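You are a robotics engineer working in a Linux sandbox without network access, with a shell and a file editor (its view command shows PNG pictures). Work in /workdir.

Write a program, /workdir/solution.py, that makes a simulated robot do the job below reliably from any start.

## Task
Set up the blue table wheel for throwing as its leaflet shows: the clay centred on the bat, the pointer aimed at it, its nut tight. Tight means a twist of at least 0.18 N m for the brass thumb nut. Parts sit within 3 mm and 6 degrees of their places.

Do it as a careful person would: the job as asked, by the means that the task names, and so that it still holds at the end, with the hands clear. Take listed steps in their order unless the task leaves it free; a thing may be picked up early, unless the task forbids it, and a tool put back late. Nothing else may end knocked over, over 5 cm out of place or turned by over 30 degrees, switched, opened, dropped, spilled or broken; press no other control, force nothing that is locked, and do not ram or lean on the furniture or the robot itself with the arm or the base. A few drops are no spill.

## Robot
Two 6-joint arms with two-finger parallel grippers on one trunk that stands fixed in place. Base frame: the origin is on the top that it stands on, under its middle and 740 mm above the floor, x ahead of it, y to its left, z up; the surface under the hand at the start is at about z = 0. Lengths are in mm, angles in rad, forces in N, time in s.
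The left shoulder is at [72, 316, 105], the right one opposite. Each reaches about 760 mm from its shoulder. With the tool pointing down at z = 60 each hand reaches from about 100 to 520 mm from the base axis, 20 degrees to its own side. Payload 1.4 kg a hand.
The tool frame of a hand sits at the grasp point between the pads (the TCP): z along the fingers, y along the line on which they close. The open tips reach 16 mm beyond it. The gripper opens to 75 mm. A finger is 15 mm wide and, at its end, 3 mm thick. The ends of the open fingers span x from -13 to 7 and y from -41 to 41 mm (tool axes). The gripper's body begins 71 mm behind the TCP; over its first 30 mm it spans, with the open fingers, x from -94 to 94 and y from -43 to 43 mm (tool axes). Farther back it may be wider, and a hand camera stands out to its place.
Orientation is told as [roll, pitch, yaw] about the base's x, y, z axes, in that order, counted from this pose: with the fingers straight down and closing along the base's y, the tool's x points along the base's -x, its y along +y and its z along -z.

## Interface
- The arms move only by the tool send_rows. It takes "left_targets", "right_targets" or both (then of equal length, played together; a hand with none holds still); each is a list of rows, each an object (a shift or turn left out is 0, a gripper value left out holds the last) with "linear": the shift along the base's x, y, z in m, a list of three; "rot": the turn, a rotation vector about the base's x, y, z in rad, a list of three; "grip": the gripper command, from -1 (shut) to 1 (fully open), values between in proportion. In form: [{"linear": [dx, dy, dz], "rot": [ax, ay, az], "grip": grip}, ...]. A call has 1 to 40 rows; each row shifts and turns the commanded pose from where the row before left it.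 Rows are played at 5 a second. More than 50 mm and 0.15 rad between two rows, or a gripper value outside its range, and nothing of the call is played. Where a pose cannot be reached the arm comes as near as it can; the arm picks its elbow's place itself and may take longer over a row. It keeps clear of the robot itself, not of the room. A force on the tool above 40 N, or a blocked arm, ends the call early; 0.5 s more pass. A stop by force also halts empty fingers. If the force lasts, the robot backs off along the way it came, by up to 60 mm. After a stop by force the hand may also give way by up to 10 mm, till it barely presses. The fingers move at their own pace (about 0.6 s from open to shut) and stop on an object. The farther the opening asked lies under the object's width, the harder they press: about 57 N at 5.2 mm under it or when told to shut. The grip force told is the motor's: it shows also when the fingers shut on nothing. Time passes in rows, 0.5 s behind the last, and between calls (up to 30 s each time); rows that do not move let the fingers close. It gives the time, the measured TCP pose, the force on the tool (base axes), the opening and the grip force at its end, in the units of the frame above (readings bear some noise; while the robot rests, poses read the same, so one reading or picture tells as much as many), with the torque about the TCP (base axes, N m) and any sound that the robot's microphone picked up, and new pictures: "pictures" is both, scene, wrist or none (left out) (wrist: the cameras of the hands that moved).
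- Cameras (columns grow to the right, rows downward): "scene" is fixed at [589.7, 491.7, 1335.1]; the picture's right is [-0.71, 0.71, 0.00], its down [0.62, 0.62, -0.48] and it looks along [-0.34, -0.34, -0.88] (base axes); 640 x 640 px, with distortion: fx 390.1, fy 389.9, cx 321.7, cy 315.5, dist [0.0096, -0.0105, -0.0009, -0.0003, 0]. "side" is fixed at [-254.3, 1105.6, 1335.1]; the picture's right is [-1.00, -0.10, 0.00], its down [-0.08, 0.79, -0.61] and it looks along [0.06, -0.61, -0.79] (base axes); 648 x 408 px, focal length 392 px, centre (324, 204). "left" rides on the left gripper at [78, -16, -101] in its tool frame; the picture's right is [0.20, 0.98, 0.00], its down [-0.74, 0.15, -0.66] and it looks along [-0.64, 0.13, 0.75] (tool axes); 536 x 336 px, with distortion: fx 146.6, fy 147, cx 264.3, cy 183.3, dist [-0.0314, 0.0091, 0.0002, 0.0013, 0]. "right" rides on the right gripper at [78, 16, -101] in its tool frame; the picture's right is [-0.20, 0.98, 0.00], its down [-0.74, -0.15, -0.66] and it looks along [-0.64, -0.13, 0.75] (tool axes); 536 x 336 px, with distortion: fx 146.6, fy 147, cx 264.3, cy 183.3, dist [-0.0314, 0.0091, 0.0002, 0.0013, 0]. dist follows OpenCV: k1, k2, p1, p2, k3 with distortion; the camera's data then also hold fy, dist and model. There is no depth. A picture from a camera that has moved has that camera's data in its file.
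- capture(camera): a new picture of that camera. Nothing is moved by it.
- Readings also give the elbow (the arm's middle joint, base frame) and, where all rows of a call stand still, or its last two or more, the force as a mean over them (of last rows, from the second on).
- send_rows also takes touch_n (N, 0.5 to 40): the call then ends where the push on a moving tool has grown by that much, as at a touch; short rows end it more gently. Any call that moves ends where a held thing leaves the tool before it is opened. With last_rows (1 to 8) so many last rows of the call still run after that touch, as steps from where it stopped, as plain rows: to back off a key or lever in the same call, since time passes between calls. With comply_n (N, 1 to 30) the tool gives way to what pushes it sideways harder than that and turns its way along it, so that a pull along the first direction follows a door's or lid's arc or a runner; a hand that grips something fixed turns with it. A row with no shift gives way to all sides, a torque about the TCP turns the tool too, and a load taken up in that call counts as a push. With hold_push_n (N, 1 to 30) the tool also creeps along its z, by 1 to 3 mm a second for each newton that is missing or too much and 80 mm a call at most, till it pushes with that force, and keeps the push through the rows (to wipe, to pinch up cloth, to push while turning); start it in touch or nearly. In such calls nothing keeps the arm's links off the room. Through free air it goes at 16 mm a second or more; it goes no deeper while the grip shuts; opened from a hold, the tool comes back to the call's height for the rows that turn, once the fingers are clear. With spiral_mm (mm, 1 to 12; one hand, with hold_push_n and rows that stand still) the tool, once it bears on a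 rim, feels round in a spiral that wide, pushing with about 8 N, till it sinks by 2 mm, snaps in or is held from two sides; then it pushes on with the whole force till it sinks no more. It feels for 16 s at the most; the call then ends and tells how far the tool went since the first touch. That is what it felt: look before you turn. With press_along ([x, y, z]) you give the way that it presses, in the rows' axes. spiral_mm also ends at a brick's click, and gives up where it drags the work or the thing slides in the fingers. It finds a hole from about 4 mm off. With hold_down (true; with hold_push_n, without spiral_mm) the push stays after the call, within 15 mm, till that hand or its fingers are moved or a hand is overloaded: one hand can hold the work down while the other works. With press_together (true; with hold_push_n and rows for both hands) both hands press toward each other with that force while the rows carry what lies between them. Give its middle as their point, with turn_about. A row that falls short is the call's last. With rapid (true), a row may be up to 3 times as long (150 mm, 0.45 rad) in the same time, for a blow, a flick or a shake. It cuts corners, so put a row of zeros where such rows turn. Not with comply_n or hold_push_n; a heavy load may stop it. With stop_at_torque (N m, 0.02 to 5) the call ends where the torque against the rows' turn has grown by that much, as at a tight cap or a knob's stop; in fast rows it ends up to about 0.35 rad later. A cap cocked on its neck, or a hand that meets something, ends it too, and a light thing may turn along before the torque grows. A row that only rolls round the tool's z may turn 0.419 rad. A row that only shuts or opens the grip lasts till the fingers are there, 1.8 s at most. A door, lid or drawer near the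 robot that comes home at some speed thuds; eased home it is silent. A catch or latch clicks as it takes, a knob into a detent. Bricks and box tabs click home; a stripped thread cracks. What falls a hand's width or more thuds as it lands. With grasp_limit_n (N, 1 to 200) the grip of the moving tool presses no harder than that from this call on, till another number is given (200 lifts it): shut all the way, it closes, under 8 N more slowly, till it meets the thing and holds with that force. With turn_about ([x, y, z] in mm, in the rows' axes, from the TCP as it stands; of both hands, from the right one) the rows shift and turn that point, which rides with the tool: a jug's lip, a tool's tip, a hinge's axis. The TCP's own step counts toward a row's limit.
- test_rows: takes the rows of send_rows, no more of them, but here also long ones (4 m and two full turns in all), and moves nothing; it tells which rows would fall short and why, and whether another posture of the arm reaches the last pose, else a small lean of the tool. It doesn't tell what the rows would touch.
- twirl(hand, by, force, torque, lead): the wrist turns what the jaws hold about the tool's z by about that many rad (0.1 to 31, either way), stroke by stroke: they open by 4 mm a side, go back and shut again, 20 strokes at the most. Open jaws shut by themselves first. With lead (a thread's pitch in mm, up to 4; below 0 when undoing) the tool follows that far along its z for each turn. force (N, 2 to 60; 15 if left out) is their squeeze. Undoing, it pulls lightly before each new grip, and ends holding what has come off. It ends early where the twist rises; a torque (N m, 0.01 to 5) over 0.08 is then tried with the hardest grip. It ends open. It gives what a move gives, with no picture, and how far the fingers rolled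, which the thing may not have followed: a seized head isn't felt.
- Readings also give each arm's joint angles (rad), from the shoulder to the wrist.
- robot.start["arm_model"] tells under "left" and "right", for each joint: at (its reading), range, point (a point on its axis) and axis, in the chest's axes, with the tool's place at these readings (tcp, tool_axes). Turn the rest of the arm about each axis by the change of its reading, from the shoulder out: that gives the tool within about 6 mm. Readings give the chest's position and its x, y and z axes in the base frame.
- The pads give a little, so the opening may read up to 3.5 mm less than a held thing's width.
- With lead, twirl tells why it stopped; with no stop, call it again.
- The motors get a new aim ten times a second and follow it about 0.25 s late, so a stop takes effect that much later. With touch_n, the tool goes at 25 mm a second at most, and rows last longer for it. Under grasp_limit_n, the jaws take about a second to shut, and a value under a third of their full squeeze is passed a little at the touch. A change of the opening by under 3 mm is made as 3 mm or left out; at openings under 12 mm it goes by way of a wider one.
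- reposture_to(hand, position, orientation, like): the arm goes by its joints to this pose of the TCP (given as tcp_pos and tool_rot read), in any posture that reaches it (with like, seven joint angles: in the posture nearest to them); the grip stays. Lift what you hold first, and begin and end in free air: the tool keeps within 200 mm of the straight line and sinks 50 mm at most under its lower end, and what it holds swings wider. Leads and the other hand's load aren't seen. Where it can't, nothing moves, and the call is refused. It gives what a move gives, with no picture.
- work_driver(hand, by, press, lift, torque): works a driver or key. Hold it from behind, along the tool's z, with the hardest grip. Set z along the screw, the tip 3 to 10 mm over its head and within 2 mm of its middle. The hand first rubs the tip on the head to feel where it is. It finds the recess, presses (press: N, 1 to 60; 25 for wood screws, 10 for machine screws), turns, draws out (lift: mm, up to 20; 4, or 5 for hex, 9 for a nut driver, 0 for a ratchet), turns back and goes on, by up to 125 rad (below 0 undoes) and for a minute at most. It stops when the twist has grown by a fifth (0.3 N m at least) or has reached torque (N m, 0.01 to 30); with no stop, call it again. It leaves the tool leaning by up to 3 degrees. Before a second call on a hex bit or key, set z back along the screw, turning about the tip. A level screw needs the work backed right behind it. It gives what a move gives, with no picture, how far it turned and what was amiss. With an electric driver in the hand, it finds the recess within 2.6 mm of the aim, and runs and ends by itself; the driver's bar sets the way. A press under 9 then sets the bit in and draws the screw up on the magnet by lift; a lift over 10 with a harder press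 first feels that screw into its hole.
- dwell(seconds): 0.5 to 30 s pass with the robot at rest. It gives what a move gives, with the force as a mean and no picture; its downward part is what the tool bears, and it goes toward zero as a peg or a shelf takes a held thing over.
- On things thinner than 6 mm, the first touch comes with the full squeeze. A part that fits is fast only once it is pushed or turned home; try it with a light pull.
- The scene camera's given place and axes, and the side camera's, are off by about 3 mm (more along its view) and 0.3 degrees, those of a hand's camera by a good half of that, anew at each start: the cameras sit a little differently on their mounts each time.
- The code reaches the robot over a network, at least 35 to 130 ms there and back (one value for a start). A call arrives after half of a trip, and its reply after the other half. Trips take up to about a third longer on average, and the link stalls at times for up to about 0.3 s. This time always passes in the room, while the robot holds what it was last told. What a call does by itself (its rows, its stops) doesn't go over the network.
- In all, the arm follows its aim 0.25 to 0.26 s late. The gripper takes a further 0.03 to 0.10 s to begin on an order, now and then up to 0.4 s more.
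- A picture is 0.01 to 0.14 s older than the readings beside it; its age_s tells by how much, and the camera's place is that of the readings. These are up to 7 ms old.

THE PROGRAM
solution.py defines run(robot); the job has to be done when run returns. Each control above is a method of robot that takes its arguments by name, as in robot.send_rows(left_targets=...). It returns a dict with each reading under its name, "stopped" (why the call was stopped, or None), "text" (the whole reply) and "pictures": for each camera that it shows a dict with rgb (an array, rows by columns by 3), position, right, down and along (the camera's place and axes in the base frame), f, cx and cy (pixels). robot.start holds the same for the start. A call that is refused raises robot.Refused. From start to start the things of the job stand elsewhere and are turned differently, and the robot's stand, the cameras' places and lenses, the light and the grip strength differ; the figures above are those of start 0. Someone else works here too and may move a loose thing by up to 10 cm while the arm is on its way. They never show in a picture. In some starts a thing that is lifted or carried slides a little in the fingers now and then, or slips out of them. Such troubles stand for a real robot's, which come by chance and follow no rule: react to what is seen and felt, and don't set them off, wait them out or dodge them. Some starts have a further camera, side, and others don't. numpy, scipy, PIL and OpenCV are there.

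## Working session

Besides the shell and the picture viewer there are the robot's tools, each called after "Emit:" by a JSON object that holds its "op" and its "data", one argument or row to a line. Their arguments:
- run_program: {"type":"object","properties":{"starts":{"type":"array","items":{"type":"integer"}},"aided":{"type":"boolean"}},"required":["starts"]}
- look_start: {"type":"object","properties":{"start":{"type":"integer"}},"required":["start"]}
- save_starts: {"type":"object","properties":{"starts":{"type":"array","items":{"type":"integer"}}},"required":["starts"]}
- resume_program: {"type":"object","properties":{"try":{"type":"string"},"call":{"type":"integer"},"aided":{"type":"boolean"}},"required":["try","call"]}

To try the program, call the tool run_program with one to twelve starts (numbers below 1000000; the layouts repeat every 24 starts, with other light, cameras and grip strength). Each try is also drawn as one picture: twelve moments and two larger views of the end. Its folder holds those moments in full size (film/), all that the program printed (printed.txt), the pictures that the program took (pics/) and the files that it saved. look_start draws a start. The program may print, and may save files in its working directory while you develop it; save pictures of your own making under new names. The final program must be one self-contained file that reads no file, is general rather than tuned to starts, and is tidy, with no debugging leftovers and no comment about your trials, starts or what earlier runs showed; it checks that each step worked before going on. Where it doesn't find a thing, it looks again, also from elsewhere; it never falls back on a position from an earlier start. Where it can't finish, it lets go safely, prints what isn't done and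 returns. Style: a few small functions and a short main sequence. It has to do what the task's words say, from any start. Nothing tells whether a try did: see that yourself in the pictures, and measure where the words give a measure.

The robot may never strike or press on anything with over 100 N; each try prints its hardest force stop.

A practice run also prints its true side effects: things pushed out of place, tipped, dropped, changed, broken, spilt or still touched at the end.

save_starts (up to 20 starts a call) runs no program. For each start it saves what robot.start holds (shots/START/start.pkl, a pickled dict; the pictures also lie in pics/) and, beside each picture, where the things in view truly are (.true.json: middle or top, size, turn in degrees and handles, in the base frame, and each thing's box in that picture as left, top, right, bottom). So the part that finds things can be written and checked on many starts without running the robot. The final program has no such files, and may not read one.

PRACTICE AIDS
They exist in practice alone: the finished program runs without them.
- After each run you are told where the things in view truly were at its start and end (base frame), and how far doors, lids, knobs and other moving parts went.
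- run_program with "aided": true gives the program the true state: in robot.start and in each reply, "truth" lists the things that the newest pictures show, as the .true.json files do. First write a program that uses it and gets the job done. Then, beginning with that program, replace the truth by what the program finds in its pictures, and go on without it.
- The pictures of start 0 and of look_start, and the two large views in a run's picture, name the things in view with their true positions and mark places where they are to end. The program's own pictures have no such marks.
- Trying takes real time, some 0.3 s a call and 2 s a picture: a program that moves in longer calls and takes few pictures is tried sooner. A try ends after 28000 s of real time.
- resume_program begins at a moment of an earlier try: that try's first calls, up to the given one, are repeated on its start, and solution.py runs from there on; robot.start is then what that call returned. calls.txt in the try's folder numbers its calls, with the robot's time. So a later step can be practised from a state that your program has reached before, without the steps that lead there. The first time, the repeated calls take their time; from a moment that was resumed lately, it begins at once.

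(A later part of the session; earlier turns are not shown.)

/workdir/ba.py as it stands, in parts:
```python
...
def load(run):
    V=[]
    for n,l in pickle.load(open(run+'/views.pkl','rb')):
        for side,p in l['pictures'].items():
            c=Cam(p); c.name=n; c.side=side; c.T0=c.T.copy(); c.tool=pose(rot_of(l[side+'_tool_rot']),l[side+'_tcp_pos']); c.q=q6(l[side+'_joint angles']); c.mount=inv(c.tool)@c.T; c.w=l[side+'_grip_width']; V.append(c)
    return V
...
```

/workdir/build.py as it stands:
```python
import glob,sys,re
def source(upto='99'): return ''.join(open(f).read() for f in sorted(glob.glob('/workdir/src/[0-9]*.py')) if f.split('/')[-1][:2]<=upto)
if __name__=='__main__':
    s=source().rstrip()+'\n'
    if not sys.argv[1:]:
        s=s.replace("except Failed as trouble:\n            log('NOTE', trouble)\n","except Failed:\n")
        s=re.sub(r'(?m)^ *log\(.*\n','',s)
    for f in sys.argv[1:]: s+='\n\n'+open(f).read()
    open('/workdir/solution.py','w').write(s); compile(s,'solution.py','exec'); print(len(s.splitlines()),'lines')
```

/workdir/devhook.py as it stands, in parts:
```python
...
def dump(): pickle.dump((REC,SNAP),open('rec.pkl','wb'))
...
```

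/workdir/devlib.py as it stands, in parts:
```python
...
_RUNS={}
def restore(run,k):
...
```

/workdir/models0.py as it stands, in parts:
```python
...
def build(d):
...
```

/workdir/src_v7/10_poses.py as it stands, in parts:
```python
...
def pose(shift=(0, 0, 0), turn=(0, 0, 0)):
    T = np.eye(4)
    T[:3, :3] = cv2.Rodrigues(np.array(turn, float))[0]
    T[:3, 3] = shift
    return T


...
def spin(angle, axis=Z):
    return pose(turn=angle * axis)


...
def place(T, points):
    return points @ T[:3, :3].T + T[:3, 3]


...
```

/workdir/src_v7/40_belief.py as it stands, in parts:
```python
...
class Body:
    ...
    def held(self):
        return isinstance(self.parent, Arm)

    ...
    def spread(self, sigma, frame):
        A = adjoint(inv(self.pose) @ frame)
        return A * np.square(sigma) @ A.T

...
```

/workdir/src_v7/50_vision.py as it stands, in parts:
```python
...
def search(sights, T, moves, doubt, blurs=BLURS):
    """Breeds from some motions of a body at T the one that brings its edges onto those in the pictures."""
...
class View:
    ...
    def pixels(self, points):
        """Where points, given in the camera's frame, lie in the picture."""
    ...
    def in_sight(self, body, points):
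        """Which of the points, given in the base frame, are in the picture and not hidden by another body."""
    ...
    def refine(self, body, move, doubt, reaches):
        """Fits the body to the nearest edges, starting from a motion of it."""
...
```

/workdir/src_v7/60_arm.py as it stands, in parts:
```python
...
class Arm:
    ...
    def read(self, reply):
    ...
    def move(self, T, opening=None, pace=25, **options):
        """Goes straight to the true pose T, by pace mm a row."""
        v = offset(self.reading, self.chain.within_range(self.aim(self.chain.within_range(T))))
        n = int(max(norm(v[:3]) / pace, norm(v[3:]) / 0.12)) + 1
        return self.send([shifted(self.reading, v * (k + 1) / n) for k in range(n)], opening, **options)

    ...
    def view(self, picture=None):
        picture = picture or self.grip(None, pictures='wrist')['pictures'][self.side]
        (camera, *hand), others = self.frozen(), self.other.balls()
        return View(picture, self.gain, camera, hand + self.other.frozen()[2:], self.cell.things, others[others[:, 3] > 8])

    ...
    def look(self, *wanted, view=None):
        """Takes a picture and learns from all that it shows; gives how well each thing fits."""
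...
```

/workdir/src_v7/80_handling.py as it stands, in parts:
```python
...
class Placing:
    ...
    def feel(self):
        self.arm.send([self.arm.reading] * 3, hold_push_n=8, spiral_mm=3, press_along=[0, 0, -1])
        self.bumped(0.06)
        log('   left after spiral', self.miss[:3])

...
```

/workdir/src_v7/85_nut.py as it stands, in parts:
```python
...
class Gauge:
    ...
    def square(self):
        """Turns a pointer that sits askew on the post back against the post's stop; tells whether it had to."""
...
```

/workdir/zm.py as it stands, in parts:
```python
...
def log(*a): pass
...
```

```bash
cd /workdir && awk '/^STEP post/,/^STEP pointer/' runs/052_start204/log.txt | grep -vE "^\s+(try|route|ERR|cand)" | sed -E 's/ +/ /g; s/ M \[[^]]*\]//; s/ (whee|pan|head|bat|ball|pin|rack|rest|poin|nut):[0-9.]+/ /g; s/ +/ /g' | grep -vE "^[0-9]+ t[0-9.]+ . n1 \{'touch_n': 1[05]" | cut -c1-170 | sed -n '8,/look283/p'; grep -E "^284 " runs/052_start204/log.txt | cut -c190-
```

```text
 look226 r [ 0.1 0.5 -0.3 0. -0. 0.1] RACK:0.92 POST:0.83 
227 t381.1 r n6 {'touch_n': 10} at [ 425.6 -180.1 76.1] want [ 20.6 -5.6 -21.6] lag [0.7 1.1 0.9] F [-0.1 0.1 0.2] w 49.9 0.0 
 look231 r [ 0.2 0.2 -0.5 -0.1 0.1 0.1] POST:0.77 
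232 t385.4 r n1 {'grasp_limit_n': 200} at [ 426. -180.6 75.4] want [0. 0. 0.] lag [0.9 0.5 1.2] F [-1.7 -0.9 -0.5] w 10.9 57.7 
233 t387.4 r n7 at [ 425.4 -180.7 108.9] want [ 0.6 -0. 36.2] lag [-0.7 -0.2 -2.6] F [-0.1 0. -1.5] w 10.9 58.4 
234 t388.2 r n1 at [ 425.7 -181.3 125. ] want [ 0.2 -0. 15. ] lag [ 0.3 -0.6 1. ] F [ 0.7 0.3 -1.7] w 10.9 58.3 
 look235 r [ 0.1 -0.3 -0.2 0.1 -0. -0.2] POST*:0.83([ 0.6 -0.2 0.8]1.8) 
236 t394.3 r n23 at [481.3 121.6 186.7] want [ 52.9 304.5 62.1] lag [ 1.6 -1.3 1.9] F [-2.7 -3.1 -2.3] w 10.9 57.5 
237 t401.4 l n32 at [415. 243.5 240.1] want [ 87.2 -185.8 1.1] lag [-1.5 2.3 -0.6] F [0.8 0. 0.4] w 74.9 0.0 
 watch left 1.96 [416.5 241.1 241. 64.3 111.3 -33.5]
 look238 l [ 0.1 1. -0.3 0. 0.1 0.2] WHEE:0.76 post:0.65([-0.1 -0.1 0.9]0.6) 
 look239 r [ 1.2 -1.8 -0.6 -0. 0.1 -0.1] POST*:0.69 WHEE:0.68 
 look240 l [ 0.1 0. 0. -0. 0. 0. ] WHEE:0.81 POST:0.59 
241 t405.9 r n2 {'touch_n': 15} at [482.4 124.1 185. ] want [-5.2 1.1 -6.9] lag [4.6 3. 6.3] F [1.8 0.8 4.7] w 10.9 58.4 
242 t406.9 r n2 {'touch_n': 15} at [481.8 124.5 184.3] want [-3.2 -2.1 -4.4] lag [2.6 2.5 3.7] F [-0.5 -0.7 4.2] w 10.9 57.3 
 look246 r [ 0.9 0.1 1.9 0.2 -0.3 0. ] POST*:0.65 WHEE:0.65 
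 look247 l [-0. 0.1 0. -0. -0. 0. ] WHEE:0.61 POST:0.59 
248 t412.6 r n3 {'touch_n': 15} at [481.2 124. 183.4] want [ -4.4 -3.4 -12. ] lag [ 3.5 2.9 10.5] F [-0.1 -2. 10.9] w 10.9 57.6 
249 t413.6 r n2 {'touch_n': 15} at [481.2 123.9 181.8] want [-2.4 -2. -7.2] lag [2.4 2. 5.6] F [-2.2 -2.3 13.8] w 10.9 58.0 
250 t414.6 r n2 {'touch_n': 15} at [481.3 123.6 180.2] want [-2. -1.7 -5.2] lag [2.2 1.4 3.7] F [-3.4 -4.5 17.1] w 10.9 58.0 
251 t415.6 r n2 {'touch_n': 15} at [481.8 125.1 179.2] want [-2.1 -1.5 -4.3] lag [2.6 3. 3.4] F [-3.1 -3.8 18.3] w 10.9 57.6 
 look253 r [ 2. 1.1 7.2 0.8 -0.8 -0. ] POST*:0.62 WHEE:0.70!7 
 look254 l [-0. 0.1 0. -0. -0. 0. ] WHEE:0.55 POST:0.62 
255 t423.9 r n26 {'touch_n': np.int64(7)} at [503.9 147.3 183. ] want [ -6. -4.9 -49.6] lag [28.5 28.3 50.4] F [0.8 1.6 0.3] w 11.3 58.1 stopped in row 24 (right hand): t
 look256 r [-0.4 -0.2 -4.7 -0.4 0.3 0. ] POST*:0.69!6([ 20.4 -0.8 -21.2]25.0) WHEE:0.72 !6 
 look257 l [-0.1 -0.1 0.1 -0. -0. -0. ] WHEE:0.69 POST:0.66([ 0.7 0.1 -2.1]1.0) 
 left [14.08 11.39 34.55]
258 t427.2 r n2 at [499.8 143.6 181.2] want [ 0.1 -0.1 7.4] lag [-3.8 -3.4 -4.9] F [-1.5 -1.5 0.4] w 10.9 58.0 
 look259 r [-0.7 0.4 -0.9 0. 0.1 0. ] POST*:0.66 WHEE:0.72 !5 
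 look260 l [-0. -0. 0. -0. -0. -0.] WHEE:0.70 POST:0.71 
 look261 r [-0.1 0.4 -0.2 0.1 -0. 0. ] POST*:0.66 WHEE:0.71 
 look262 l [-0. -0. 0. -0. -0. 0.] WHEE:0.74 POST:0.74 
263 t433.7 r n7 {'touch_n': 15} at [477.5 119.4 181.9] want [-19.7 -22.9 3.6] lag [-1.2 -1.8 -2.8] F [1.9 1.5 3.3] w 10.9 57.9 
 look268 r [-0.7 0.8 -1.7 -0.2 0.1 0.1] POST*:0.69 WHEE:0.66 
 look269 l [-0. 0. 0. -0. -0. -0.] WHEE:0.68 POST:0.57 
 look275 r [-0.4 1.1 0.8 0.1 -0.1 0.2] POST*:0.73 WHEE:0.73 
 look276 l [-0. 0. 0. -0. -0. -0.] WHEE:0.63 POST:0.61 
277 t449.3 r n20 {'touch_n': np.int64(7)} at [478.7 122.6 150.9] want [ -0.2 -0.4 -39.8] lag [ 0.3 1.7 10.9] F [-2.4 -2. 2.5] w 10.9 58.3 stopped in row 18 (right hand): 
 look278 r [ 0.5 -0.5 -0.3 -0.1 0.1 -0.1] POST*:0.77 WHEE:0.88 
 look279 l [-0.1 0. 0. -0. -0. -0. ] WHEE:0.80 POST:0.51 
 left [ 0.37 -0.65 6.6 ]
280 t452.3 r n1 at [480. 122.9 151.8] want [0.4 1.4 1.1] lag [ 0.4 -0.6 0.1] F [-1.1 -1.3 -3.4] w 10.9 57.9 
281 t453.8 r n6 {'touch_n': np.int64(7)} at [479.9 123. 150.9] want [ -0.5 0.7 -11.8] lag [ 0.4 -0.6 10.9] F [-2.3 -2. 2.6] w 10.9 57.8 stopped in row 4 (right hand): the
 look282 r [-0.1 -0.1 -0.1 0. -0. -0. ] POST*:0.73 WHEE:0.88 !5 
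 look283 l [-0. 0. 0. -0. -0. -0.] WHEE:0.88 POST:0.58 
  ['the right tool went since the first touch: [0.2, -0.8, -1.0]']
```

```bash
cd /workdir && cat zm.py; cat mont.py
```

```text
# zoomed crops around a body: python zm.py RUN name size k1 k2 ...
import build,sys; exec(build.source('80')); exec(open('devlib.py').read())
def log(*a): pass
def crop(view,uv,h,sc,bodies=()):
    u,v=np.round(uv).astype(int); M=np.array([[sc,0,-(u-h)*sc+(sc-1)/2],[0,sc,-(v-h)*sc+(sc-1)/2]],float)
    im=cv2.warpAffine((255*(view.image[:,:,::-1]/255)**.7).astype(np.uint8),M,(2*h*sc,2*h*sc),flags=cv2.INTER_CUBIC)
    for b in bodies:
        E=view.edges(b,b.pose)
        for p in view.pixels(place(inv(view.camera.pose)@b.pose,E[:,:3])): cv2.circle(im,tuple(np.round(M@[*p,1]).astype(int).tolist()),1,(0,255,0),-1)
    return im
if __name__=='__main__':
    run,h=sys.argv[1],int(sys.argv[2]); ims=[]
    for a in sys.argv[3:]:
        k,*at=a.split(':'); c,arm,view,wanted=restore(run,int(k)); arm.look(*wanted,view=view); b=wanted[0]
        p=np.array([float(x) for x in at[0].split(',')]) if at else b.shape.middle
        uv=view.pixels(place(inv(view.camera.pose)@b.pose,p)); sc=max(1,190//h)
        A,B=crop(view,uv,h,sc),crop(view,uv,h,sc,c.things[1:]); cv2.putText(A,k,(2,14),0,.5,(255,0,255)); ims.append(np.vstack([A,B]))
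    cv2.imwrite('v/z.png',np.hstack(ims))
import cv2,numpy as np,glob,sys
def mont(fs,cols=3,out='v/l.png',scale=1,crop=None,flip=True):
    ims=[]
    for f in fs:
        im=cv2.imread(f) if isinstance(f,str) else f
        if crop: im=im[crop[1]:crop[3],crop[0]:crop[2]]
        if flip: im=im[::-1,::-1]
        im=cv2.resize(np.ascontiguousarray(im),None,fx=scale,fy=scale,interpolation=cv2.INTER_CUBIC)
        if isinstance(f,str): cv2.putText(im,f.split('/')[-1][:-4],(3,14),0,0.5,(255,0,255),1)
        ims.append(im)
    h=max(i.shape[0] for i in ims); w=max(i.shape[1] for i in ims)
    ims=[cv2.copyMakeBorder(i,0,h-i.shape[0],0,w-i.shape[1],0) for i in ims]
    while len(ims)%cols: ims.append(ims[0]*0)
    cv2.imwrite(out,np.vstack([np.hstack(ims[i:i+cols]) for i in range(0,len(ims),cols)]))
def wrist(run): return [f for f in sorted(glob.glob(f'runs/{run}*/pics/*.png')) if ('left' in f or 'right' in f) and '/000_' not in f]
```

```bash
cd /workdir && python zm.py 052_start204 38 239:0,0,0 240:0,0,0 253:0,0,0 254:0,0,0 && cp v/z.png v/z1.png && python zm.py 052_start204 63 257:0,0,30 283:0,0,50 286:0,0,50 289:0,0,50
```

```text
(no output)
```

View /workdir/v/z1.png

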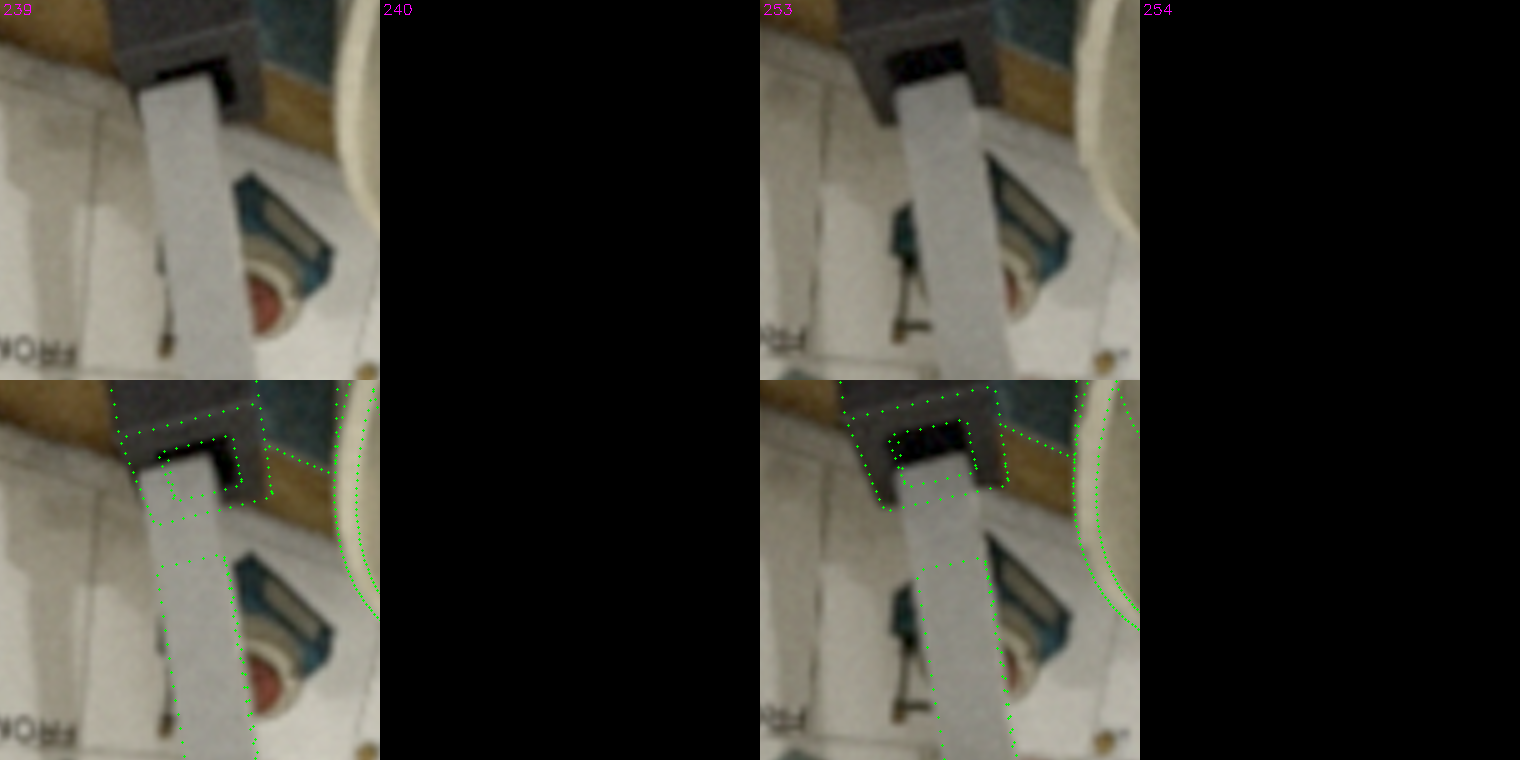

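View /workdir/v/z.png

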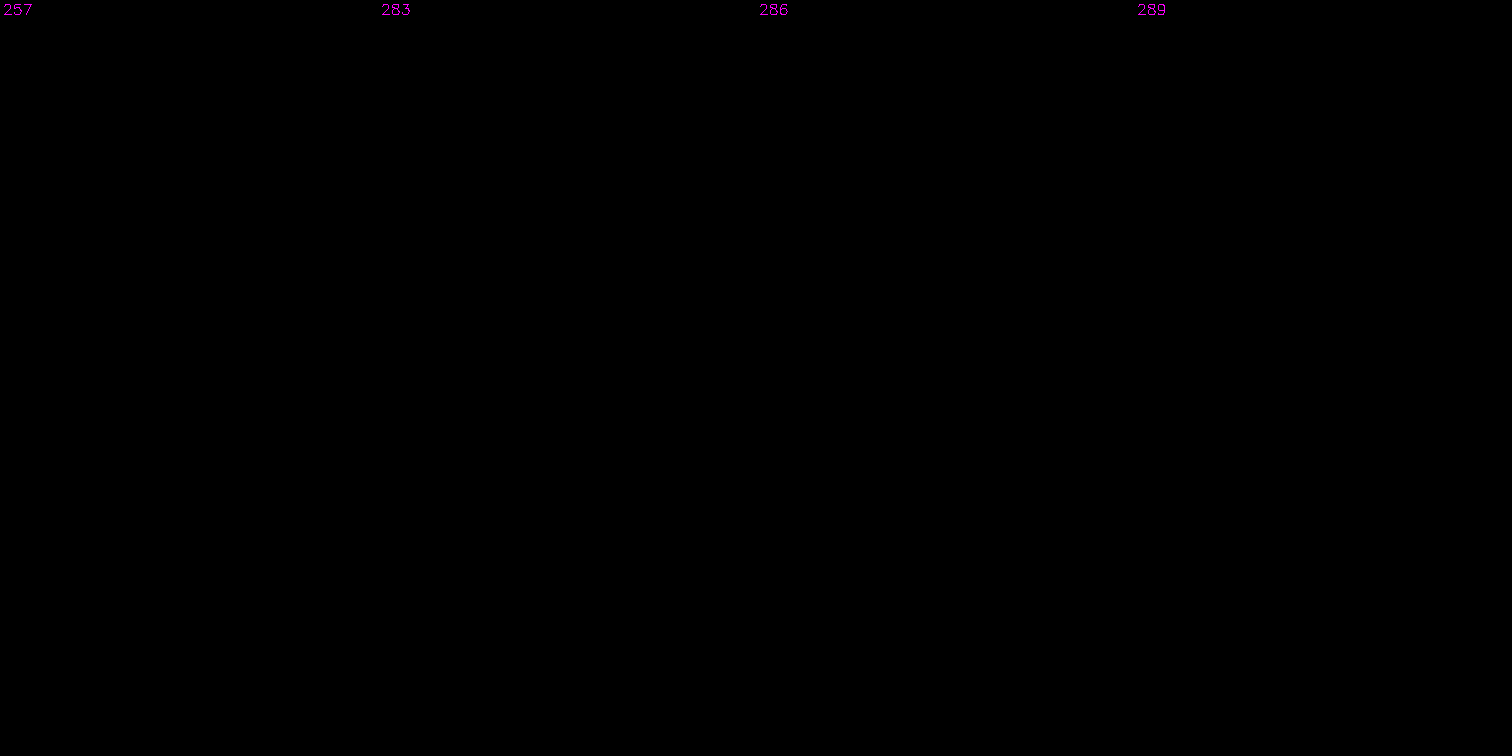

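```bash
cd /workdir && sed -i 's/b=wanted\[0\]/b=([t for t in c.things if t.held]+wanted[::-1])[0]/' zm.py && python zm.py 052_start204 63 235:0,0,20 238:0,0,65 240:0,0,65 286:0,0,65 && cat > s2.py <<'E'
import glob,re,collections,numpy as np
free=collections.defaultdict(list); hov=collections.defaultdict(list); feel=collections.defaultdict(list); base=collections.defaultdict(list)
for f in sorted(glob.glob('runs/0[345]*/log.txt')):
    if int(f[5:8])<35: continue
    L=[l for l in open(f).read().split('\n') if 'ERR' not in l]; name=None; run=f.split('/')[1].replace('_start','/')
    for i,l in enumerate(L):
        if l.startswith('PLAN'): name=l.split()[1]; via=l.split()[4]=='True'; side=l.split()[2][0]
        if not name: continue
        N=name[:4].upper()
        if l.strip().startswith('FREE'):
            fs=[float(m[1]) for x in L[i-2:i] if 'look' in x for m in [re.search(' '+N+r':([0-9.]+)',x)] if m]
            if fs: free[name+'*'*via].append((fs[0],fs[-1],run))
        m=re.search(N+r'\*:([0-9.]+)',l)
        if m: hov[name].append((float(m[1]),run))
        if 'after spiral' in l:
            prev=[x for x in L[i-6:i] if x.strip().startswith('left')][-1]; g=lambda s:np.array(re.search(r'\[(.*)\]',s)[1].split(),float)
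            feel[name].append(f'{g(prev)[2]:.0f}>{g(l)[2]:.0f}')
for k,v in free.items(): print('FREE',k,len(v),np.percentile([x[0] for x in v],[5,50]).round(2),sorted(v)[:4])
for k,v in hov.items():
    v=[x for x in v if x[1]!='052/204']; print('HELD',k,len(v),np.percentile([x[0] for x in v],[0,1,5,50]).round(2),sorted(collections.Counter(x[1] for x in v if x[0]<.42).items(),key=lambda x:-x[1])[:5])
for k,v in feel.items(): print('FEEL',k,*v[:60])
E
python s2.py
```

```text
FREE pan 81 [0.78 0.89] [(0.73, 0.73, '052/207'), (0.73, 0.73, '052/207'), (0.77, 0.77, '046/135'), (0.78, 0.78, '052/206')]
FREE head 41 [0.85 0.89] [(0.83, 0.83, '052/207'), (0.85, 0.85, '035/97'), (0.85, 0.85, '046/135'), (0.85, 0.85, '052/209')]
FREE pin 76 [0.38 0.72] [(0.0, 0.0, '047/112'), (0.0, 0.87, '046/109'), (0.1, 0.1, '046/135'), (0.13, 0.13, '046/135')]
FREE bat 36 [0.7  0.79] [(0.63, 0.63, '052/212'), (0.69, 0.69, '035/96'), (0.71, 0.71, '037/104'), (0.72, 0.72, '035/90')]
FREE ball 45 [0.52 0.78] [(0.37, 0.89, '037/102'), (0.49, 0.85, '052/204'), (0.51, 0.83, '052/206'), (0.54, 0.8, '037/99')]
FREE post 35 [0.65 0.9 ] [(0.4, 0.4, '052/205'), (0.47, 0.36, '052/204'), (0.73, 0.71, '045/114'), (0.77, 0.61, '052/205')]
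FREE pointer* 31 [0.64 0.78] [(0.44, 0.44, '046/109'), (0.64, 0.64, '052/207'), (0.65, 0.65, '046/115'), (0.65, 0.65, '052/214')]
FREE pointer 37 [0.64 0.79] [(0.41, 0.25, '052/204'), (0.63, 0.72, '052/209'), (0.64, 0.64, '052/206'), (0.66, 0.89, '052/206')]
FREE nut 37 [0.65 0.77] [(0.49, 0.19, '052/204'), (0.51, 0.3, '052/204'), (0.68, 0.8, '037/98'), (0.69, 0.9, '052/209')]
FREE bat* 4 [0.73 0.78] [(0.72, 0.72, '035/77'), (0.78, 0.78, '046/109'), (0.78, 0.78, '052/205'), (0.84, 0.84, '045/109')]
FREE nut* 11 [0.55 0.76] [(0.53, 0.53, '052/210'), (0.56, 0.56, '046/135'), (0.56, 0.56, '050/115'), (0.68, 0.68, '037/105')]
FREE ball* 2 [0.62 0.66] [(0.62, 0.62, '052/210'), (0.7, 0.7, '037/90')]
FREE pin* 9 [0.18 0.66] [(0.06, 0.06, '045/107'), (0.37, 0.37, '046/135'), (0.61, 0.61, '045/114'), (0.66, 0.66, '047/112')]
FREE head* 3 [0.92 0.95] [(0.92, 0.92, '052/209'), (0.95, 0.95, '045/114'), (0.95, 0.95, '046/109')]
FREE post* 2 [0.54 0.7 ] [(0.52, 0.52, '046/109'), (0.89, 0.89, '045/114')]
HELD pan 544 [0.56 0.67 0.7  0.84] []
HELD head 240 [0.74 0.78 0.82 0.88] []
HELD pin 573 [0.   0.   0.   0.72] [('046/135', 56), ('046/109', 5), ('045/107', 3), ('046/120', 3), ('035/77', 2)]
HELD bat 221 [0.34 0.61 0.71 0.78] [('046/120', 2)]
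HELD ball 338 [0.29 0.36 0.46 0.67] [('037/98', 4), ('052/212', 3)]
HELD post 347 [0.57 0.61 0.68 0.83] []
HELD pointer 355 [0.24 0.47 0.54 0.72] [('035/96', 1), ('052/211', 1)]
HELD nut 307 [0.3  0.34 0.48 0.7 ] [('052/210', 6)]
FEEL pan 16>8 13>3 13>1 12>1 19>16 17>2 15>15 19>18 18>13 15>13 18>15
FEEL pin 13>13 13>13 11>-0 12>2 12>1
FEEL nut 5>6 5>6 3>-0 5>-0
FEEL post 7>6 30>0
```

View /workdir/v/z.png

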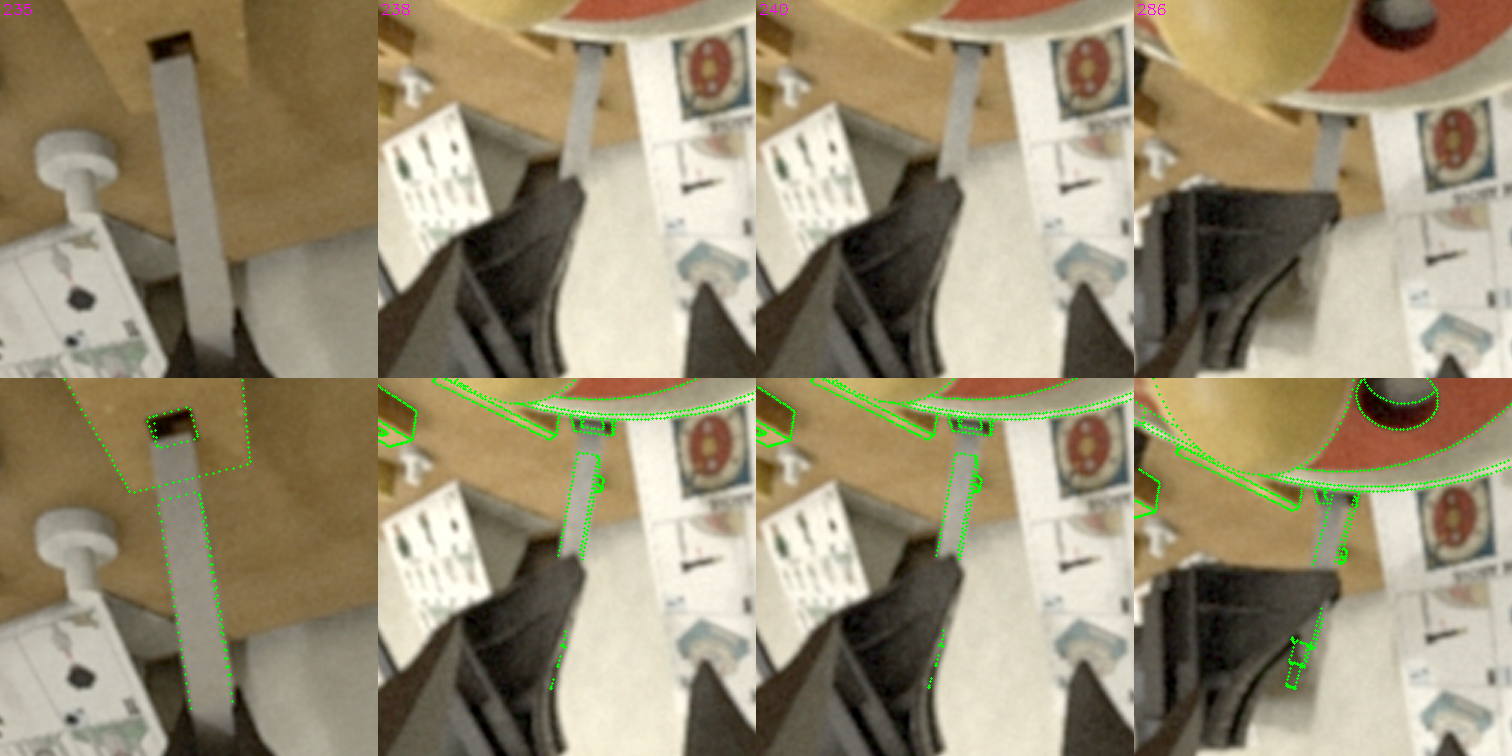

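```bash
cd /workdir && cat > lg7.sh <<'E'
#!/bin/bash
# compact log between two call numbers
awk -v a=$2 -v b=$3 '{if($1 ~ /^[0-9]+$/) k=$1+0; if($1 ~ /^look/) k=substr($1,5)+0; if(k>=a&&k<=b) print}' runs/$1*/log.txt | grep -vE "^\s+(try|route|ERR|cand)" | sed -E 's/ +/ /g; s/ M \[[^]]*\]//; s/ (whee|pan|head|bat|ball|pin|rack|rest|poin|nut|post)?:[0-9.]+(![0-9]+)?(\([^)]*\))?/ /g; s/(look[0-9]+ .) \[[^]]*\]/\1/; s/ +/ /g; s/np.int64//' | grep -vE "^[0-9]+ t[0-9.]+ . n1 \{'touch_n': 1[05]" | cut -c1-165
E
chmod +x lg7.sh; for r in 205 211; do grep -E "above 40|force on the tool (was|rose|reached)|hardest" runs/052_start$r/log.txt | head -1 | cut -c1-400; grep -nE "^[0-9]+ .*stopped in" runs/052_start$r/log.txt | grep -v "changed by\|torque" | cut -c1-330; done; awk '/^STEP post/,/^STEP pointer/' runs/052_start205/log.txt | grep -E "PLAN|NOTE|  left|SEAT" | cut -c1-70
```

```text
417:281 t554.7 r n33  at [ 266.3 -261.9   64.2] want [129.8 388.5 121.4] lag [-110.7 -384.4 -103.1] F [-0.1 -0.4 -0.7] M [0.0, 0.0, -0.02] w 31.9 0.0 stopped in row 9 (right hand): the held thing left the tool; the commanded pose is now the measured one ['stopped in row 9 (right hand): the held thing left the tool; the commanded
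711:516 t953.3 r n2 {'touch_n': 15} at [493.4  14.5 159. ] want [-5.9  1.6  0.7] lag [14.9 -7.   3.4] F [-2.6  1.4 -0.2] M [-0.43, -0.79, -0.39] w 11.1 58.2 stopped in row 2 (right hand): the arm was blocked; the commanded pose is now the measured one ['stopped in row 2 (right hand): the arm was blocked; the commanded pose is no
731:533 t983.6 r n5 {'touch_n': 15} at [301.2 -93.3  81.7] want [-14.5  -8.2 -14.9] lag [26.7 13.2 23.2] F [0.5 0.1 4.9] M [0.0, -0.09, 0.02] w 11.1 57.8 stopped in row 5 (right hand): the force on the tool passed its limit at 41 N (the readings are from after the stop); the commanded pose is now the measured one ['stopped in ro
261:184 t303.5 r n9 {'touch_n': np.int64(5)} at [308.4 129.8 131. ] want [  0.1   0.6 -17.9] lag [-1.4 -1.2  2.1] F [0.8 1.6 1.8] M [-0.01, 0.11, 0.01] w 16.8 52.8 stopped in row 9 (right hand): the force on the tool passed its limit at 40 N (the readings are from after the stop); the commanded pose is now the measured one ['sto
454:309 t588.1 l n20  at [416.4 335.4  34.3] want [-132.5  -37.7  -33.3] lag [-1.2  0.6 -1.1] F [1.3 1.3 0.8] M [-0.04, 0.0, 0.03] w 0.0 41.0 stopped in row 20 (left hand): the held thing left the tool; the commanded pose is now the measured one ['stopped in row 20 (left hand): the held thing left the tool; the commanded pose is
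519:337 t707.0 l n1  at [425.6 350.8  65.7] want [ 0.1 -0.1 15. ] lag [-0.4  0.2  0.4] F [ 0.4 -0.2 -1.5] M [0.0, -0.01, 0.02] w 0.0 40.7 stopped in row 1 (left hand): the held thing left the tool; the commanded pose is now the measured one ['stopped in row 1 (left hand): the held thing left the tool; the commanded pose is now t
PLAN post right 0.88 False [ -5.    0.   56.3   0.  135.    0. ]
   left [ 21.02 -11.7   29.7 ]
   left [ 21.16 -12.3   27.27]
   left [24.88 -6.59 29.42]
   left [ 21.16 -10.9   29.84]
   left [ 20.27 -11.72  27.75]
   left [ 21.43 -10.63  36.08]
   left [ 21.2  -10.71  29.38]
   left [18.46 -9.44 30.13]
NOTE the post does not go into its place
   left [24.06 12.35 25.37]
   SEAT [24.06 12.35 25.37  1.48  6.25 -2.39]
PLAN post right 0.42 False [-12.2   0.   60.9   0.   95.    0. ]
   left [ 0.27 -1.18  5.68]
   left [-0.24 -0.1  -0.48]
   SEAT [-0.24 -0.1  -0.48 -0.13 -0.16  0.12]
```

```bash
cd /workdir && k=$(awk '/^STEP post/{f=1} f&&/grasp_limit/{print $1; exit}' runs/052_start205/log.txt); echo $k; ./lg7.sh 052_start205 $k $((k+32)); echo ...; ./lg7.sh 052_start205 524 545; echo; ./lg7.sh 052_start211 180 190
```

```text
342
342 t736.8 r n1 {'grasp_limit_n': 200} at [ 430.5 -245.9 61.1] want [0. 0. 0.] lag [ 0.1 -0.6 0.1] F [-1.2 0.4 0.2] w 11.1 58.1 
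343 t738.8 r n7 at [ 431. -245.3 95.2] want [ 0.5 0.1 36. ] lag [ 0.6 0.6 -1.9] F [ 1.4 -0.4 -1.2] w 11.1 58.3 
344 t739.6 r n1 at [ 430.7 -245.7 110.1] want [ 0.2 0. 15. ] lag [-0.3 -0.4 -0.1] F [ 0.3 0.8 -1.5] w 11.1 58.2 
 look345 r POST*:0.68 
346 t745.0 r n19 at [484.8 14.8 169.7] want [ 48.7 269.5 61. ] lag [ 6.4 -10.1 0.3] F [-1.1 -3.4 -1.6] w 11.1 57.6 
347 t751.2 l n27 at [386.3 121.9 240.4] want [ 52.3 -304.6 -0.2] lag [-1.6 1.2 -0.8] F [-1.2 0.5 -1.5] w 75.0 0.1 
 watch left 1.94 [388.1 121. 241.2 48.6 117.3 -25.3]
 look348 l WHEE:0.79 
 look349 r POST*:0.87([ 0.4 -0. 0.8]0.4) WHEE:0.72!5 
 look350 l WHEE:0.77 POST:0.72 
351 t756.0 r n4 {'touch_n': 15} at [487.2 15. 165.5] want [-10.8 9.8 -5.9] lag [11. -7.2 1.5] F [ 3.3 -5.4 -0.6] w 11.1 58.1 
352 t757.0 r n2 {'touch_n': 15} at [486. 15.8 165. ] want [-7.6 5. -1. ] lag [ 6.5 -4.3 0.5] F [ 6.3 -3.5 2.3] w 11.1 57.8 
353 t758.0 r n2 {'touch_n': 15} at [485.3 16.4 164.7] want [-5.9 3.9 -0.5] lag [ 5.2 -3.3 0.2] F [ 6.7 -6.9 2.3] w 11.1 58.0 
354 t759.0 r n2 {'touch_n': 15} at [485.2 16.7 164.4] want [-5.4 3.5 -0.3] lag [ 5.3 -3.2 0. ] F [ 5.1 -9.7 -0.5] w 11.1 58.2 
355 t760.0 r n2 {'touch_n': 15} at [484.5 17.2 164.5] want [-4.5 2.8 -0.1] lag [ 3.8 -2.4 0.2] F [10.2 -7.6 1.8] w 11.1 57.8 
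 look356 r POST*:0.84 WHEE:0.73!9 
 look357 l WHEE:0.81 POST:0.84 
358 t764.0 r n4 {'touch_n': 15} at [487.7 16.4 160.8] want [-11.8 8. -6.5] lag [11.9 -5.7 2.5] F [ 6.5 -14.3 2.7] w 11.1 57.8 
359 t764.9 r n2 {'touch_n': 15} at [486.7 17.3 160.2] want [-8.2 4. -1.7] lag [ 7.3 -3.2 1.2] F [ 11.6 -12.5 5. ] w 11.3 57.8 
360 t765.9 r n2 {'touch_n': 15} at [486.8 18. 158.6] want [-6.4 2.9 -1.2] lag [ 6.5 -2.2 -0.4] F [ 8.7 -13.7 2.9] w 11.3 57.6 
361 t766.9 r n2 {'touch_n': 15} at [485.9 18.9 158.7] want [-6.5 2.5 -0.2] lag [ 5.7 -1.7 0.3] F [ 11.1 -15.3 1.3] w 11.3 58.2 
362 t768.0 r n2 {'touch_n': 15} at [485.5 19.1 157.9] want [-5. 1.6 -0.2] lag [ 4.6 -1.4 -0.6] F [ 9.2 -14.5 4.5] w 11.3 58.1 
 look363 r POST*:0.78 WHEE:0.74!8 
 look364 l WHEE:0.78 POST:0.79 
365 t772.6 r n21 {'touch_n': (7)} at [496.9 12.3 154.1] want [-13.4 5.6 -38.6] lag [22.4 -9.9 34.1] F [ 0.2 -2. -1.3] w 11.1 57.7 stopped in row 8 (right hand): the 
 look366 r POST*:0.88 WHEE:0.75!11 
 look367 l WHEE:0.78 POST:0.76 
 left [ 21.02 -11.7 29.7 ]
368 t776.4 r n4 at [492.2 13.8 163.8] want [ 0.1 0. 12.3] lag [-1.9 -0.7 -1.9] F [ 0.6 -1.8 -2.7] w 11.1 58.3 
 look369 r POST*:0.76 WHEE:0.78!7 
 look370 l WHEE:0.75 POST:0.70 
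 look371 r POST*:0.73 WHEE:0.77!5 
 look372 l WHEE:0.79 POST:0.69 
373 t782.7 r n3 {'touch_n': 15} at [489.2 15.2 166.1] want [-13.9 5.4 0.2] lag [12.9 -6.1 1.9] F [ 3.3 -2.2 -1.9] w 11.1 58.1 
374 t783.7 r n2 {'touch_n': 15} at [487.5 15.6 166.3] want [-8.9 4.1 -1.3] lag [ 7.2 -3.8 1.5] F [ 6.3 -6.7 -1.9] w 11.1 58.0 
...
 look524 l WHEE:0.77 POST:0.81 
NOTE the post does not go into its place
525 t973.6 r n38 at [281.4 -97.7 83.8] want [-214.1 -125.6 -92.4] lag [ 7. 7.9 12.6] F [-4. -0.3 14.8] w 11.1 58.1 
 look526 r POST*:0.86 
527 t976.2 r n5 {'touch_n': 15} at [292.3 -98.6 76.9] want [ -5.9 -9.1 -19.3] lag [17.4 7.5 12.2] F [-1.3 -1.9 20. ] w 11.1 57.7 
528 t977.6 r n4 {'touch_n': 15} at [290.2 -99.1 74.6] want [-12.3 -5.2 -8.5] lag [10.1 4.7 6.3] F [ 1.4 0. 19.9] w 11.1 58.3 
529 t978.8 r n3 {'touch_n': 15} at [289.7 -99.6 73.6] want [-9.2 -4.2 -6. ] lag [8.7 3.7 5. ] F [ 0.8 -0.5 26.3] w 11.1 57.8 
530 t980.0 r n3 {'touch_n': 15} at [290. -99.5 73. ] want [-8.9 -3.9 -5.4] lag [9.1 4. 4.8] F [-0.1 -1.3 28.1] w 11.1 57.9 
531 t981.1 r n2 {'touch_n': 15} at [289.2 -99.4 72.7] want [-7.5 -3.3 -4.2] lag [6.7 3.4 3.9] F [ 3.3 -0.3 30.9] w 11.1 57.6 
 look532 r POST*:0.73 
533 t983.6 r n5 {'touch_n': 15} at [301.2 -93.3 81.7] want [-14.5 -8.2 -14.9] lag [26.7 13.2 23.2] F [0.5 0.1 4.9] w 11.1 57.8 stopped in row 5 (right hand): the for
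 look534 r POST*:0.88([ 8.8 -1.1 -6.3]13.7) 
535 t986.0 r n21 {'touch_n': 3} at [301. -93.6 82.8] want [-28.2 -13.3 -26.4] lag [28.7 12.9 27.2] F [-0.7 -1.5 0.6] w 11.1 57.7 stopped in row 3 (right hand): the f
 look536 r POST*:0.90([ 0.9 -0.1 -1. ]2.0) 
 left [24.06 12.35 25.37]
537 t988.1 r n1 at [301.9 -94.9 81.7] want [0. 0. 1.] lag [-0. -0. -1.] F [-0.4 -1.4 0.3] w 11.1 58.1 
 SEAT [24.06 12.35 25.37 1.48 6.25 -2.39]
538 t989.1 r n1 at [301.8 -94.5 81.9] want [0. 0. 0.] lag [-0.3 0.6 0. ] F [-1.8 -0.2 -1. ] w 50.2 0.0 
539 t990.9 r n6 at [260. -96.3 120.2] want [-39.8 -2.7 39.1] lag [-1.2 1.1 -0.7] F [ 0. -0.3 -1.7] w 50.2 0.1 
 look540 r POST:0.40!8([0. 8.2 0.1]6.1) 
 FREE [ 0.02 8.22 0.12 -5.86 -0.51 -1.4 ]
541 t998.3 l n27 at [329.1 426.1 243. ] want [-52.3 306.8 -0.7] lag [0.2 0.4 0.8] F [-0.3 0.5 0.9] w 75.0 0.0 
542 t1001.3 r n12 at [244.3 -91.8 184.3] want [-16.7 9.4 64.4] lag [ 0.6 -1.7 0.4] F [-1.6 -1.3 -0.9] w 75.0 0.1 
 watch right 4.96 [242.8 -91.2 183.5 0. 155. 0. ]
 look543 r 
544 t1009.8 r n33 at [ 281.3 -129.8 183.6] want [ 37.2 -35.5 -0.9] lag [ 0.8 -0.9 0.1] F [0.1 0.6 1. ] w 75.0 0.1 
 watch right 4.96 [ 280.5 -128.9 183.5 -113.4 113.4 25.1]
 look545 r 

180 t297.5 r n2 {'touch_n': 15} at [309.9 130.7 154.4] want [-0.3 2.4 -4.9] lag [ 0.2 -0.4 1.4] F [ 1.1 1.6 -0.2] w 16.8 53.1 
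 look181 r BAT*:0.82 HEAD:0.86 
182 t299.6 r n2 {'touch_n': 15} at [309.5 131. 147.1] want [ 0.1 0.4 -7.6] lag [-0.3 0. -0. ] F [ 1.2 2.2 -0.2] w 16.8 53.2 
 look183 r BAT*:0.80 HEAD:0.87 
184 t303.5 r n9 {'touch_n': (5)} at [308.4 129.8 131. ] want [ 0.1 0.6 -17.9] lag [-1.4 -1.2 2.1] F [0.8 1.6 1.8] w 16.8 52.8 stopped in row 9 (right hand): the forc
 look185 r BAT*:0.81!7([-2. -0.4 -2. ]2.0) HEAD:0.43([-0. -0. 0.]2.6) 
 left [ 0.82 -1.58 1.32]
 TRUE -1.4056806319876454
 look187 r BAT*:0.81 HEAD:0.69 
 SEAT [-0.11 -1.48 1.37 0.1 -1.15 0.06]
188 t307.5 r n1 at [307.6 128.8 132.4] want [0. 0. 0.] lag [-1.5 0.2 0.2] F [0.5 1. 1.5] w 31.8 0.1 
189 t308.9 r n4 at [308.4 128.6 166.1] want [ 0.4 -0.6 31.9] lag [ 0.9 -0.2 2.1] F [-1.7 -1.7 -2. ] w 31.8 0.0 
 look190 r BAT:0.76([ 0.3 -0.8 0.1]1.3) HEAD:0.73([ 0. -0.2 0. ]2.2) 
 FREE [ 0.29 -0.78 0.08 -0.16 -0.91 -0.87]
STEP clay
PLAN ball right 0.53 True [ -1.2 1.2 27. 68.9 166.3 -0. ]
```

```bash
cd /workdir && cat > s3.py <<'E'
import build,sys,glob,re; exec(build.source('80')); exec(open('devlib.py').read())
def log(*a): pass
D=[]
for f in sorted(glob.glob('runs/0[345]*/log.txt'))[int(sys.argv[1])::2]:
    run=f.split('/')[1]
    if int(run[:3])<35 or not os.path.exists(f.replace('log.txt','rec.pkl')): continue
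    ks=[int(m[1]) for l in open(f) for m in [re.search(r'look(\d+) .*POST\*:',l)] if m]
    if run=='052_start204': ks=[k for k in ks if k<286]
    for k in ks[:12]:
        try: c,arm,view,w=restore(run,k)
        except Exception as e: print(run,k,repr(e)[:50]); break
        rod_=arm.held[0]; doubt=rod_.spread(*rod_.slack)+np.diag(np.square([.3,.3,.3,.003,.003,.003]))
        M=[view.refine(rod_,np.r_[-s*Z,0,0,0],doubt,(6,4,3,2,1,.5,0)) for s in range(0,61,4)]
        D.append((run,k,np.array([(m.fit,m.support,m.information[2,2],-m.move[2]) for m in M])))
    _RUNS.clear()
pickle.dump(D,open(f's3_{sys.argv[1]}.pkl','wb'))
E
python s3.py 0 & python s3.py 1; wait; cat > s4.py <<'E'
import pickle,numpy as np
np.set_printoptions(precision=1,suppress=True,linewidth=200)
D=sorted(pickle.load(open('s3_0.pkl','rb'))+pickle.load(open('s3_1.pkl','rb')),key=lambda d:d[:2]); print(len(D))
for base in (.4,.55):
    print('base',base); out={}
    for run,k,A in D:
        g=A[:,1]*(1-base/(A[:,0]+.01)); i=g.argmax()
        if A[i,3]-A[0,3]>3 and g[i]-g[0]>1: out.setdefault(run,[]).append(f'{k}:{A[i,3]:.0f}mm+{g[i]-g[0]:.0f}')
    for r,v in out.items(): print(' ',r,*v)
E
python s4.py
```

```text
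301
base 0.4
  035_start77 330:11mm+1 334:7mm+2
  035_start90 370:5mm+3
  035_start92 291:6mm+3 294:7mm+2 308:5mm+2 311:6mm+3
  035_start96 322:6mm+3 326:3mm+1
  037_start100 282:3mm+3
  037_start102 269:4mm+5
  037_start103 281:4mm+4 307:13mm+2
  037_start104 334:7mm+6
  037_start105 252:11mm+4
  037_start106 276:5mm+2
  037_start111 306:5mm+1
  037_start90 516:12mm+4
  037_start98 304:3mm+3
  037_start99 296:4mm+1 303:3mm+4 314:5mm+5
  046_start112 851:3mm+2
  046_start135 891:23mm+33
  052_start204 235:26mm+20 239:10mm+17 246:10mm+20 253:10mm+4 256:8mm+8 259:6mm+7 261:6mm+7 268:6mm+10 275:5mm+11
  052_start205 345:7mm+7 349:18mm+11 356:7mm+7 369:22mm+12 371:25mm+20 378:26mm+9 391:8mm+6 393:10mm+10
  052_start206 293:5mm+2
  052_start209 299:7mm+1 305:4mm+1
  052_start210 336:4mm+2 341:6mm+7 354:4mm+3
  052_start212 314:6mm+1
  052_start214 253:7mm+3 255:3mm+2
base 0.55
  035_start90 370:5mm+2
  035_start92 311:6mm+2
  037_start100 282:3mm+2
  037_start102 269:4mm+4
  037_start103 281:4mm+3
  037_start104 334:7mm+4
  037_start98 304:3mm+1
  037_start99 303:3mm+2 314:5mm+3
  046_start135 891:23mm+26
  052_start204 235:26mm+12 239:10mm+15 246:10mm+18 253:10mm+3 256:8mm+6 259:6mm+5 261:6mm+5 268:6mm+9 275:5mm+10
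  052_start205 345:7mm+4 349:18mm+7 356:7mm+5 369:22mm+6 371:25mm+12 378:26mm+4 391:8mm+4 393:10mm+7
  052_start210 341:6mm+5 354:4mm+1
```

```bash
cd /workdir && cat > s5.py <<'E'
import build,sys,glob,re; exec(build.source('80')); exec(open('devlib.py').read())
def log(*a): pass
D=[]
for f in sorted(glob.glob('runs/0[345]*/log.txt'))[int(sys.argv[1])::2]:
    run=f.split('/')[1]
    if int(run[:3])<35 or not os.path.exists(f.replace('log.txt','rec.pkl')): continue
    ks=[int(m[1]) for l in open(f) for m in [re.search(r'look(\d+) .*POST\*:',l)] if m]
    if run=='052_start204': ks=[k for k in ks if k<286]
    for k in ks[:12]:
        c,arm,view,w=restore(run,k); arm.look(*w,view=view); p=arm.held[0]
        eye=place(inv(p.pose),view.camera.pose[:3,3]); a=np.round(np.arctan2(eye[1],eye[0])/(np.pi/2))*np.pi/2
        z,y=np.mgrid[45:-70:-1,-14:15]; P=place(p.pose@spin(a),np.stack([0*z+6,y,z],-1).astype(float))
        uv=np.float32(view.pixels(place(inv(view.camera.pose),P))); seen=view.in_sight(p,P[:,14])
        D.append((run,k,cv2.remap(view.image,uv,None,cv2.INTER_LINEAR),seen,view.gain,uv[:,14]))
    _RUNS.clear()
pickle.dump(D,open(f's5_{sys.argv[1]}.pkl','wb'))
E
python s5.py 0 & python s5.py 1; wait; cat > s6.py <<'E'
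import pickle,numpy as np,cv2
D=sorted(pickle.load(open('s5_0.pkl','rb'))+pickle.load(open('s5_1.pkl','rb')),key=lambda d:d[:2])
def sheet(S,marks=None):
    ims=[]
    for n,(run,k,im,seen,g,uv) in enumerate(S):
        im=np.uint8(255*(im[:,:,::-1]/255)**.7); im[~seen,:2]=(0,0,255); im[43,:4]=(0,255,0)
        if marks is not None and marks[n] is not None: im[int(marks[n]),-5:]=(255,0,255)
        im=cv2.resize(im,None,fx=1.5,fy=1.5); im=cv2.copyMakeBorder(im,22,0,0,2,0); cv2.putText(im,run[1:3]+'/'+run[9:],(0,9),0,.3,(255,255,255)); cv2.putText(im,str(k),(0,19),0,.3,(255,255,255)); ims.append(im)
    while len(ims)%30: ims.append(ims[0]*0)
    cv2.imwrite('v/s.png',np.vstack([np.hstack(ims[i:i+30]) for i in range(0,len(ims),30)]))
if __name__=='__main__':
    S=[d for i,d in enumerate(D) if sum(e[0]==d[0] for e in D[:i])<(9 if d[0] in('052_start204','052_start205') else 2)]
    sheet(S)
E
python s6.py
```

```text
(no output)
```

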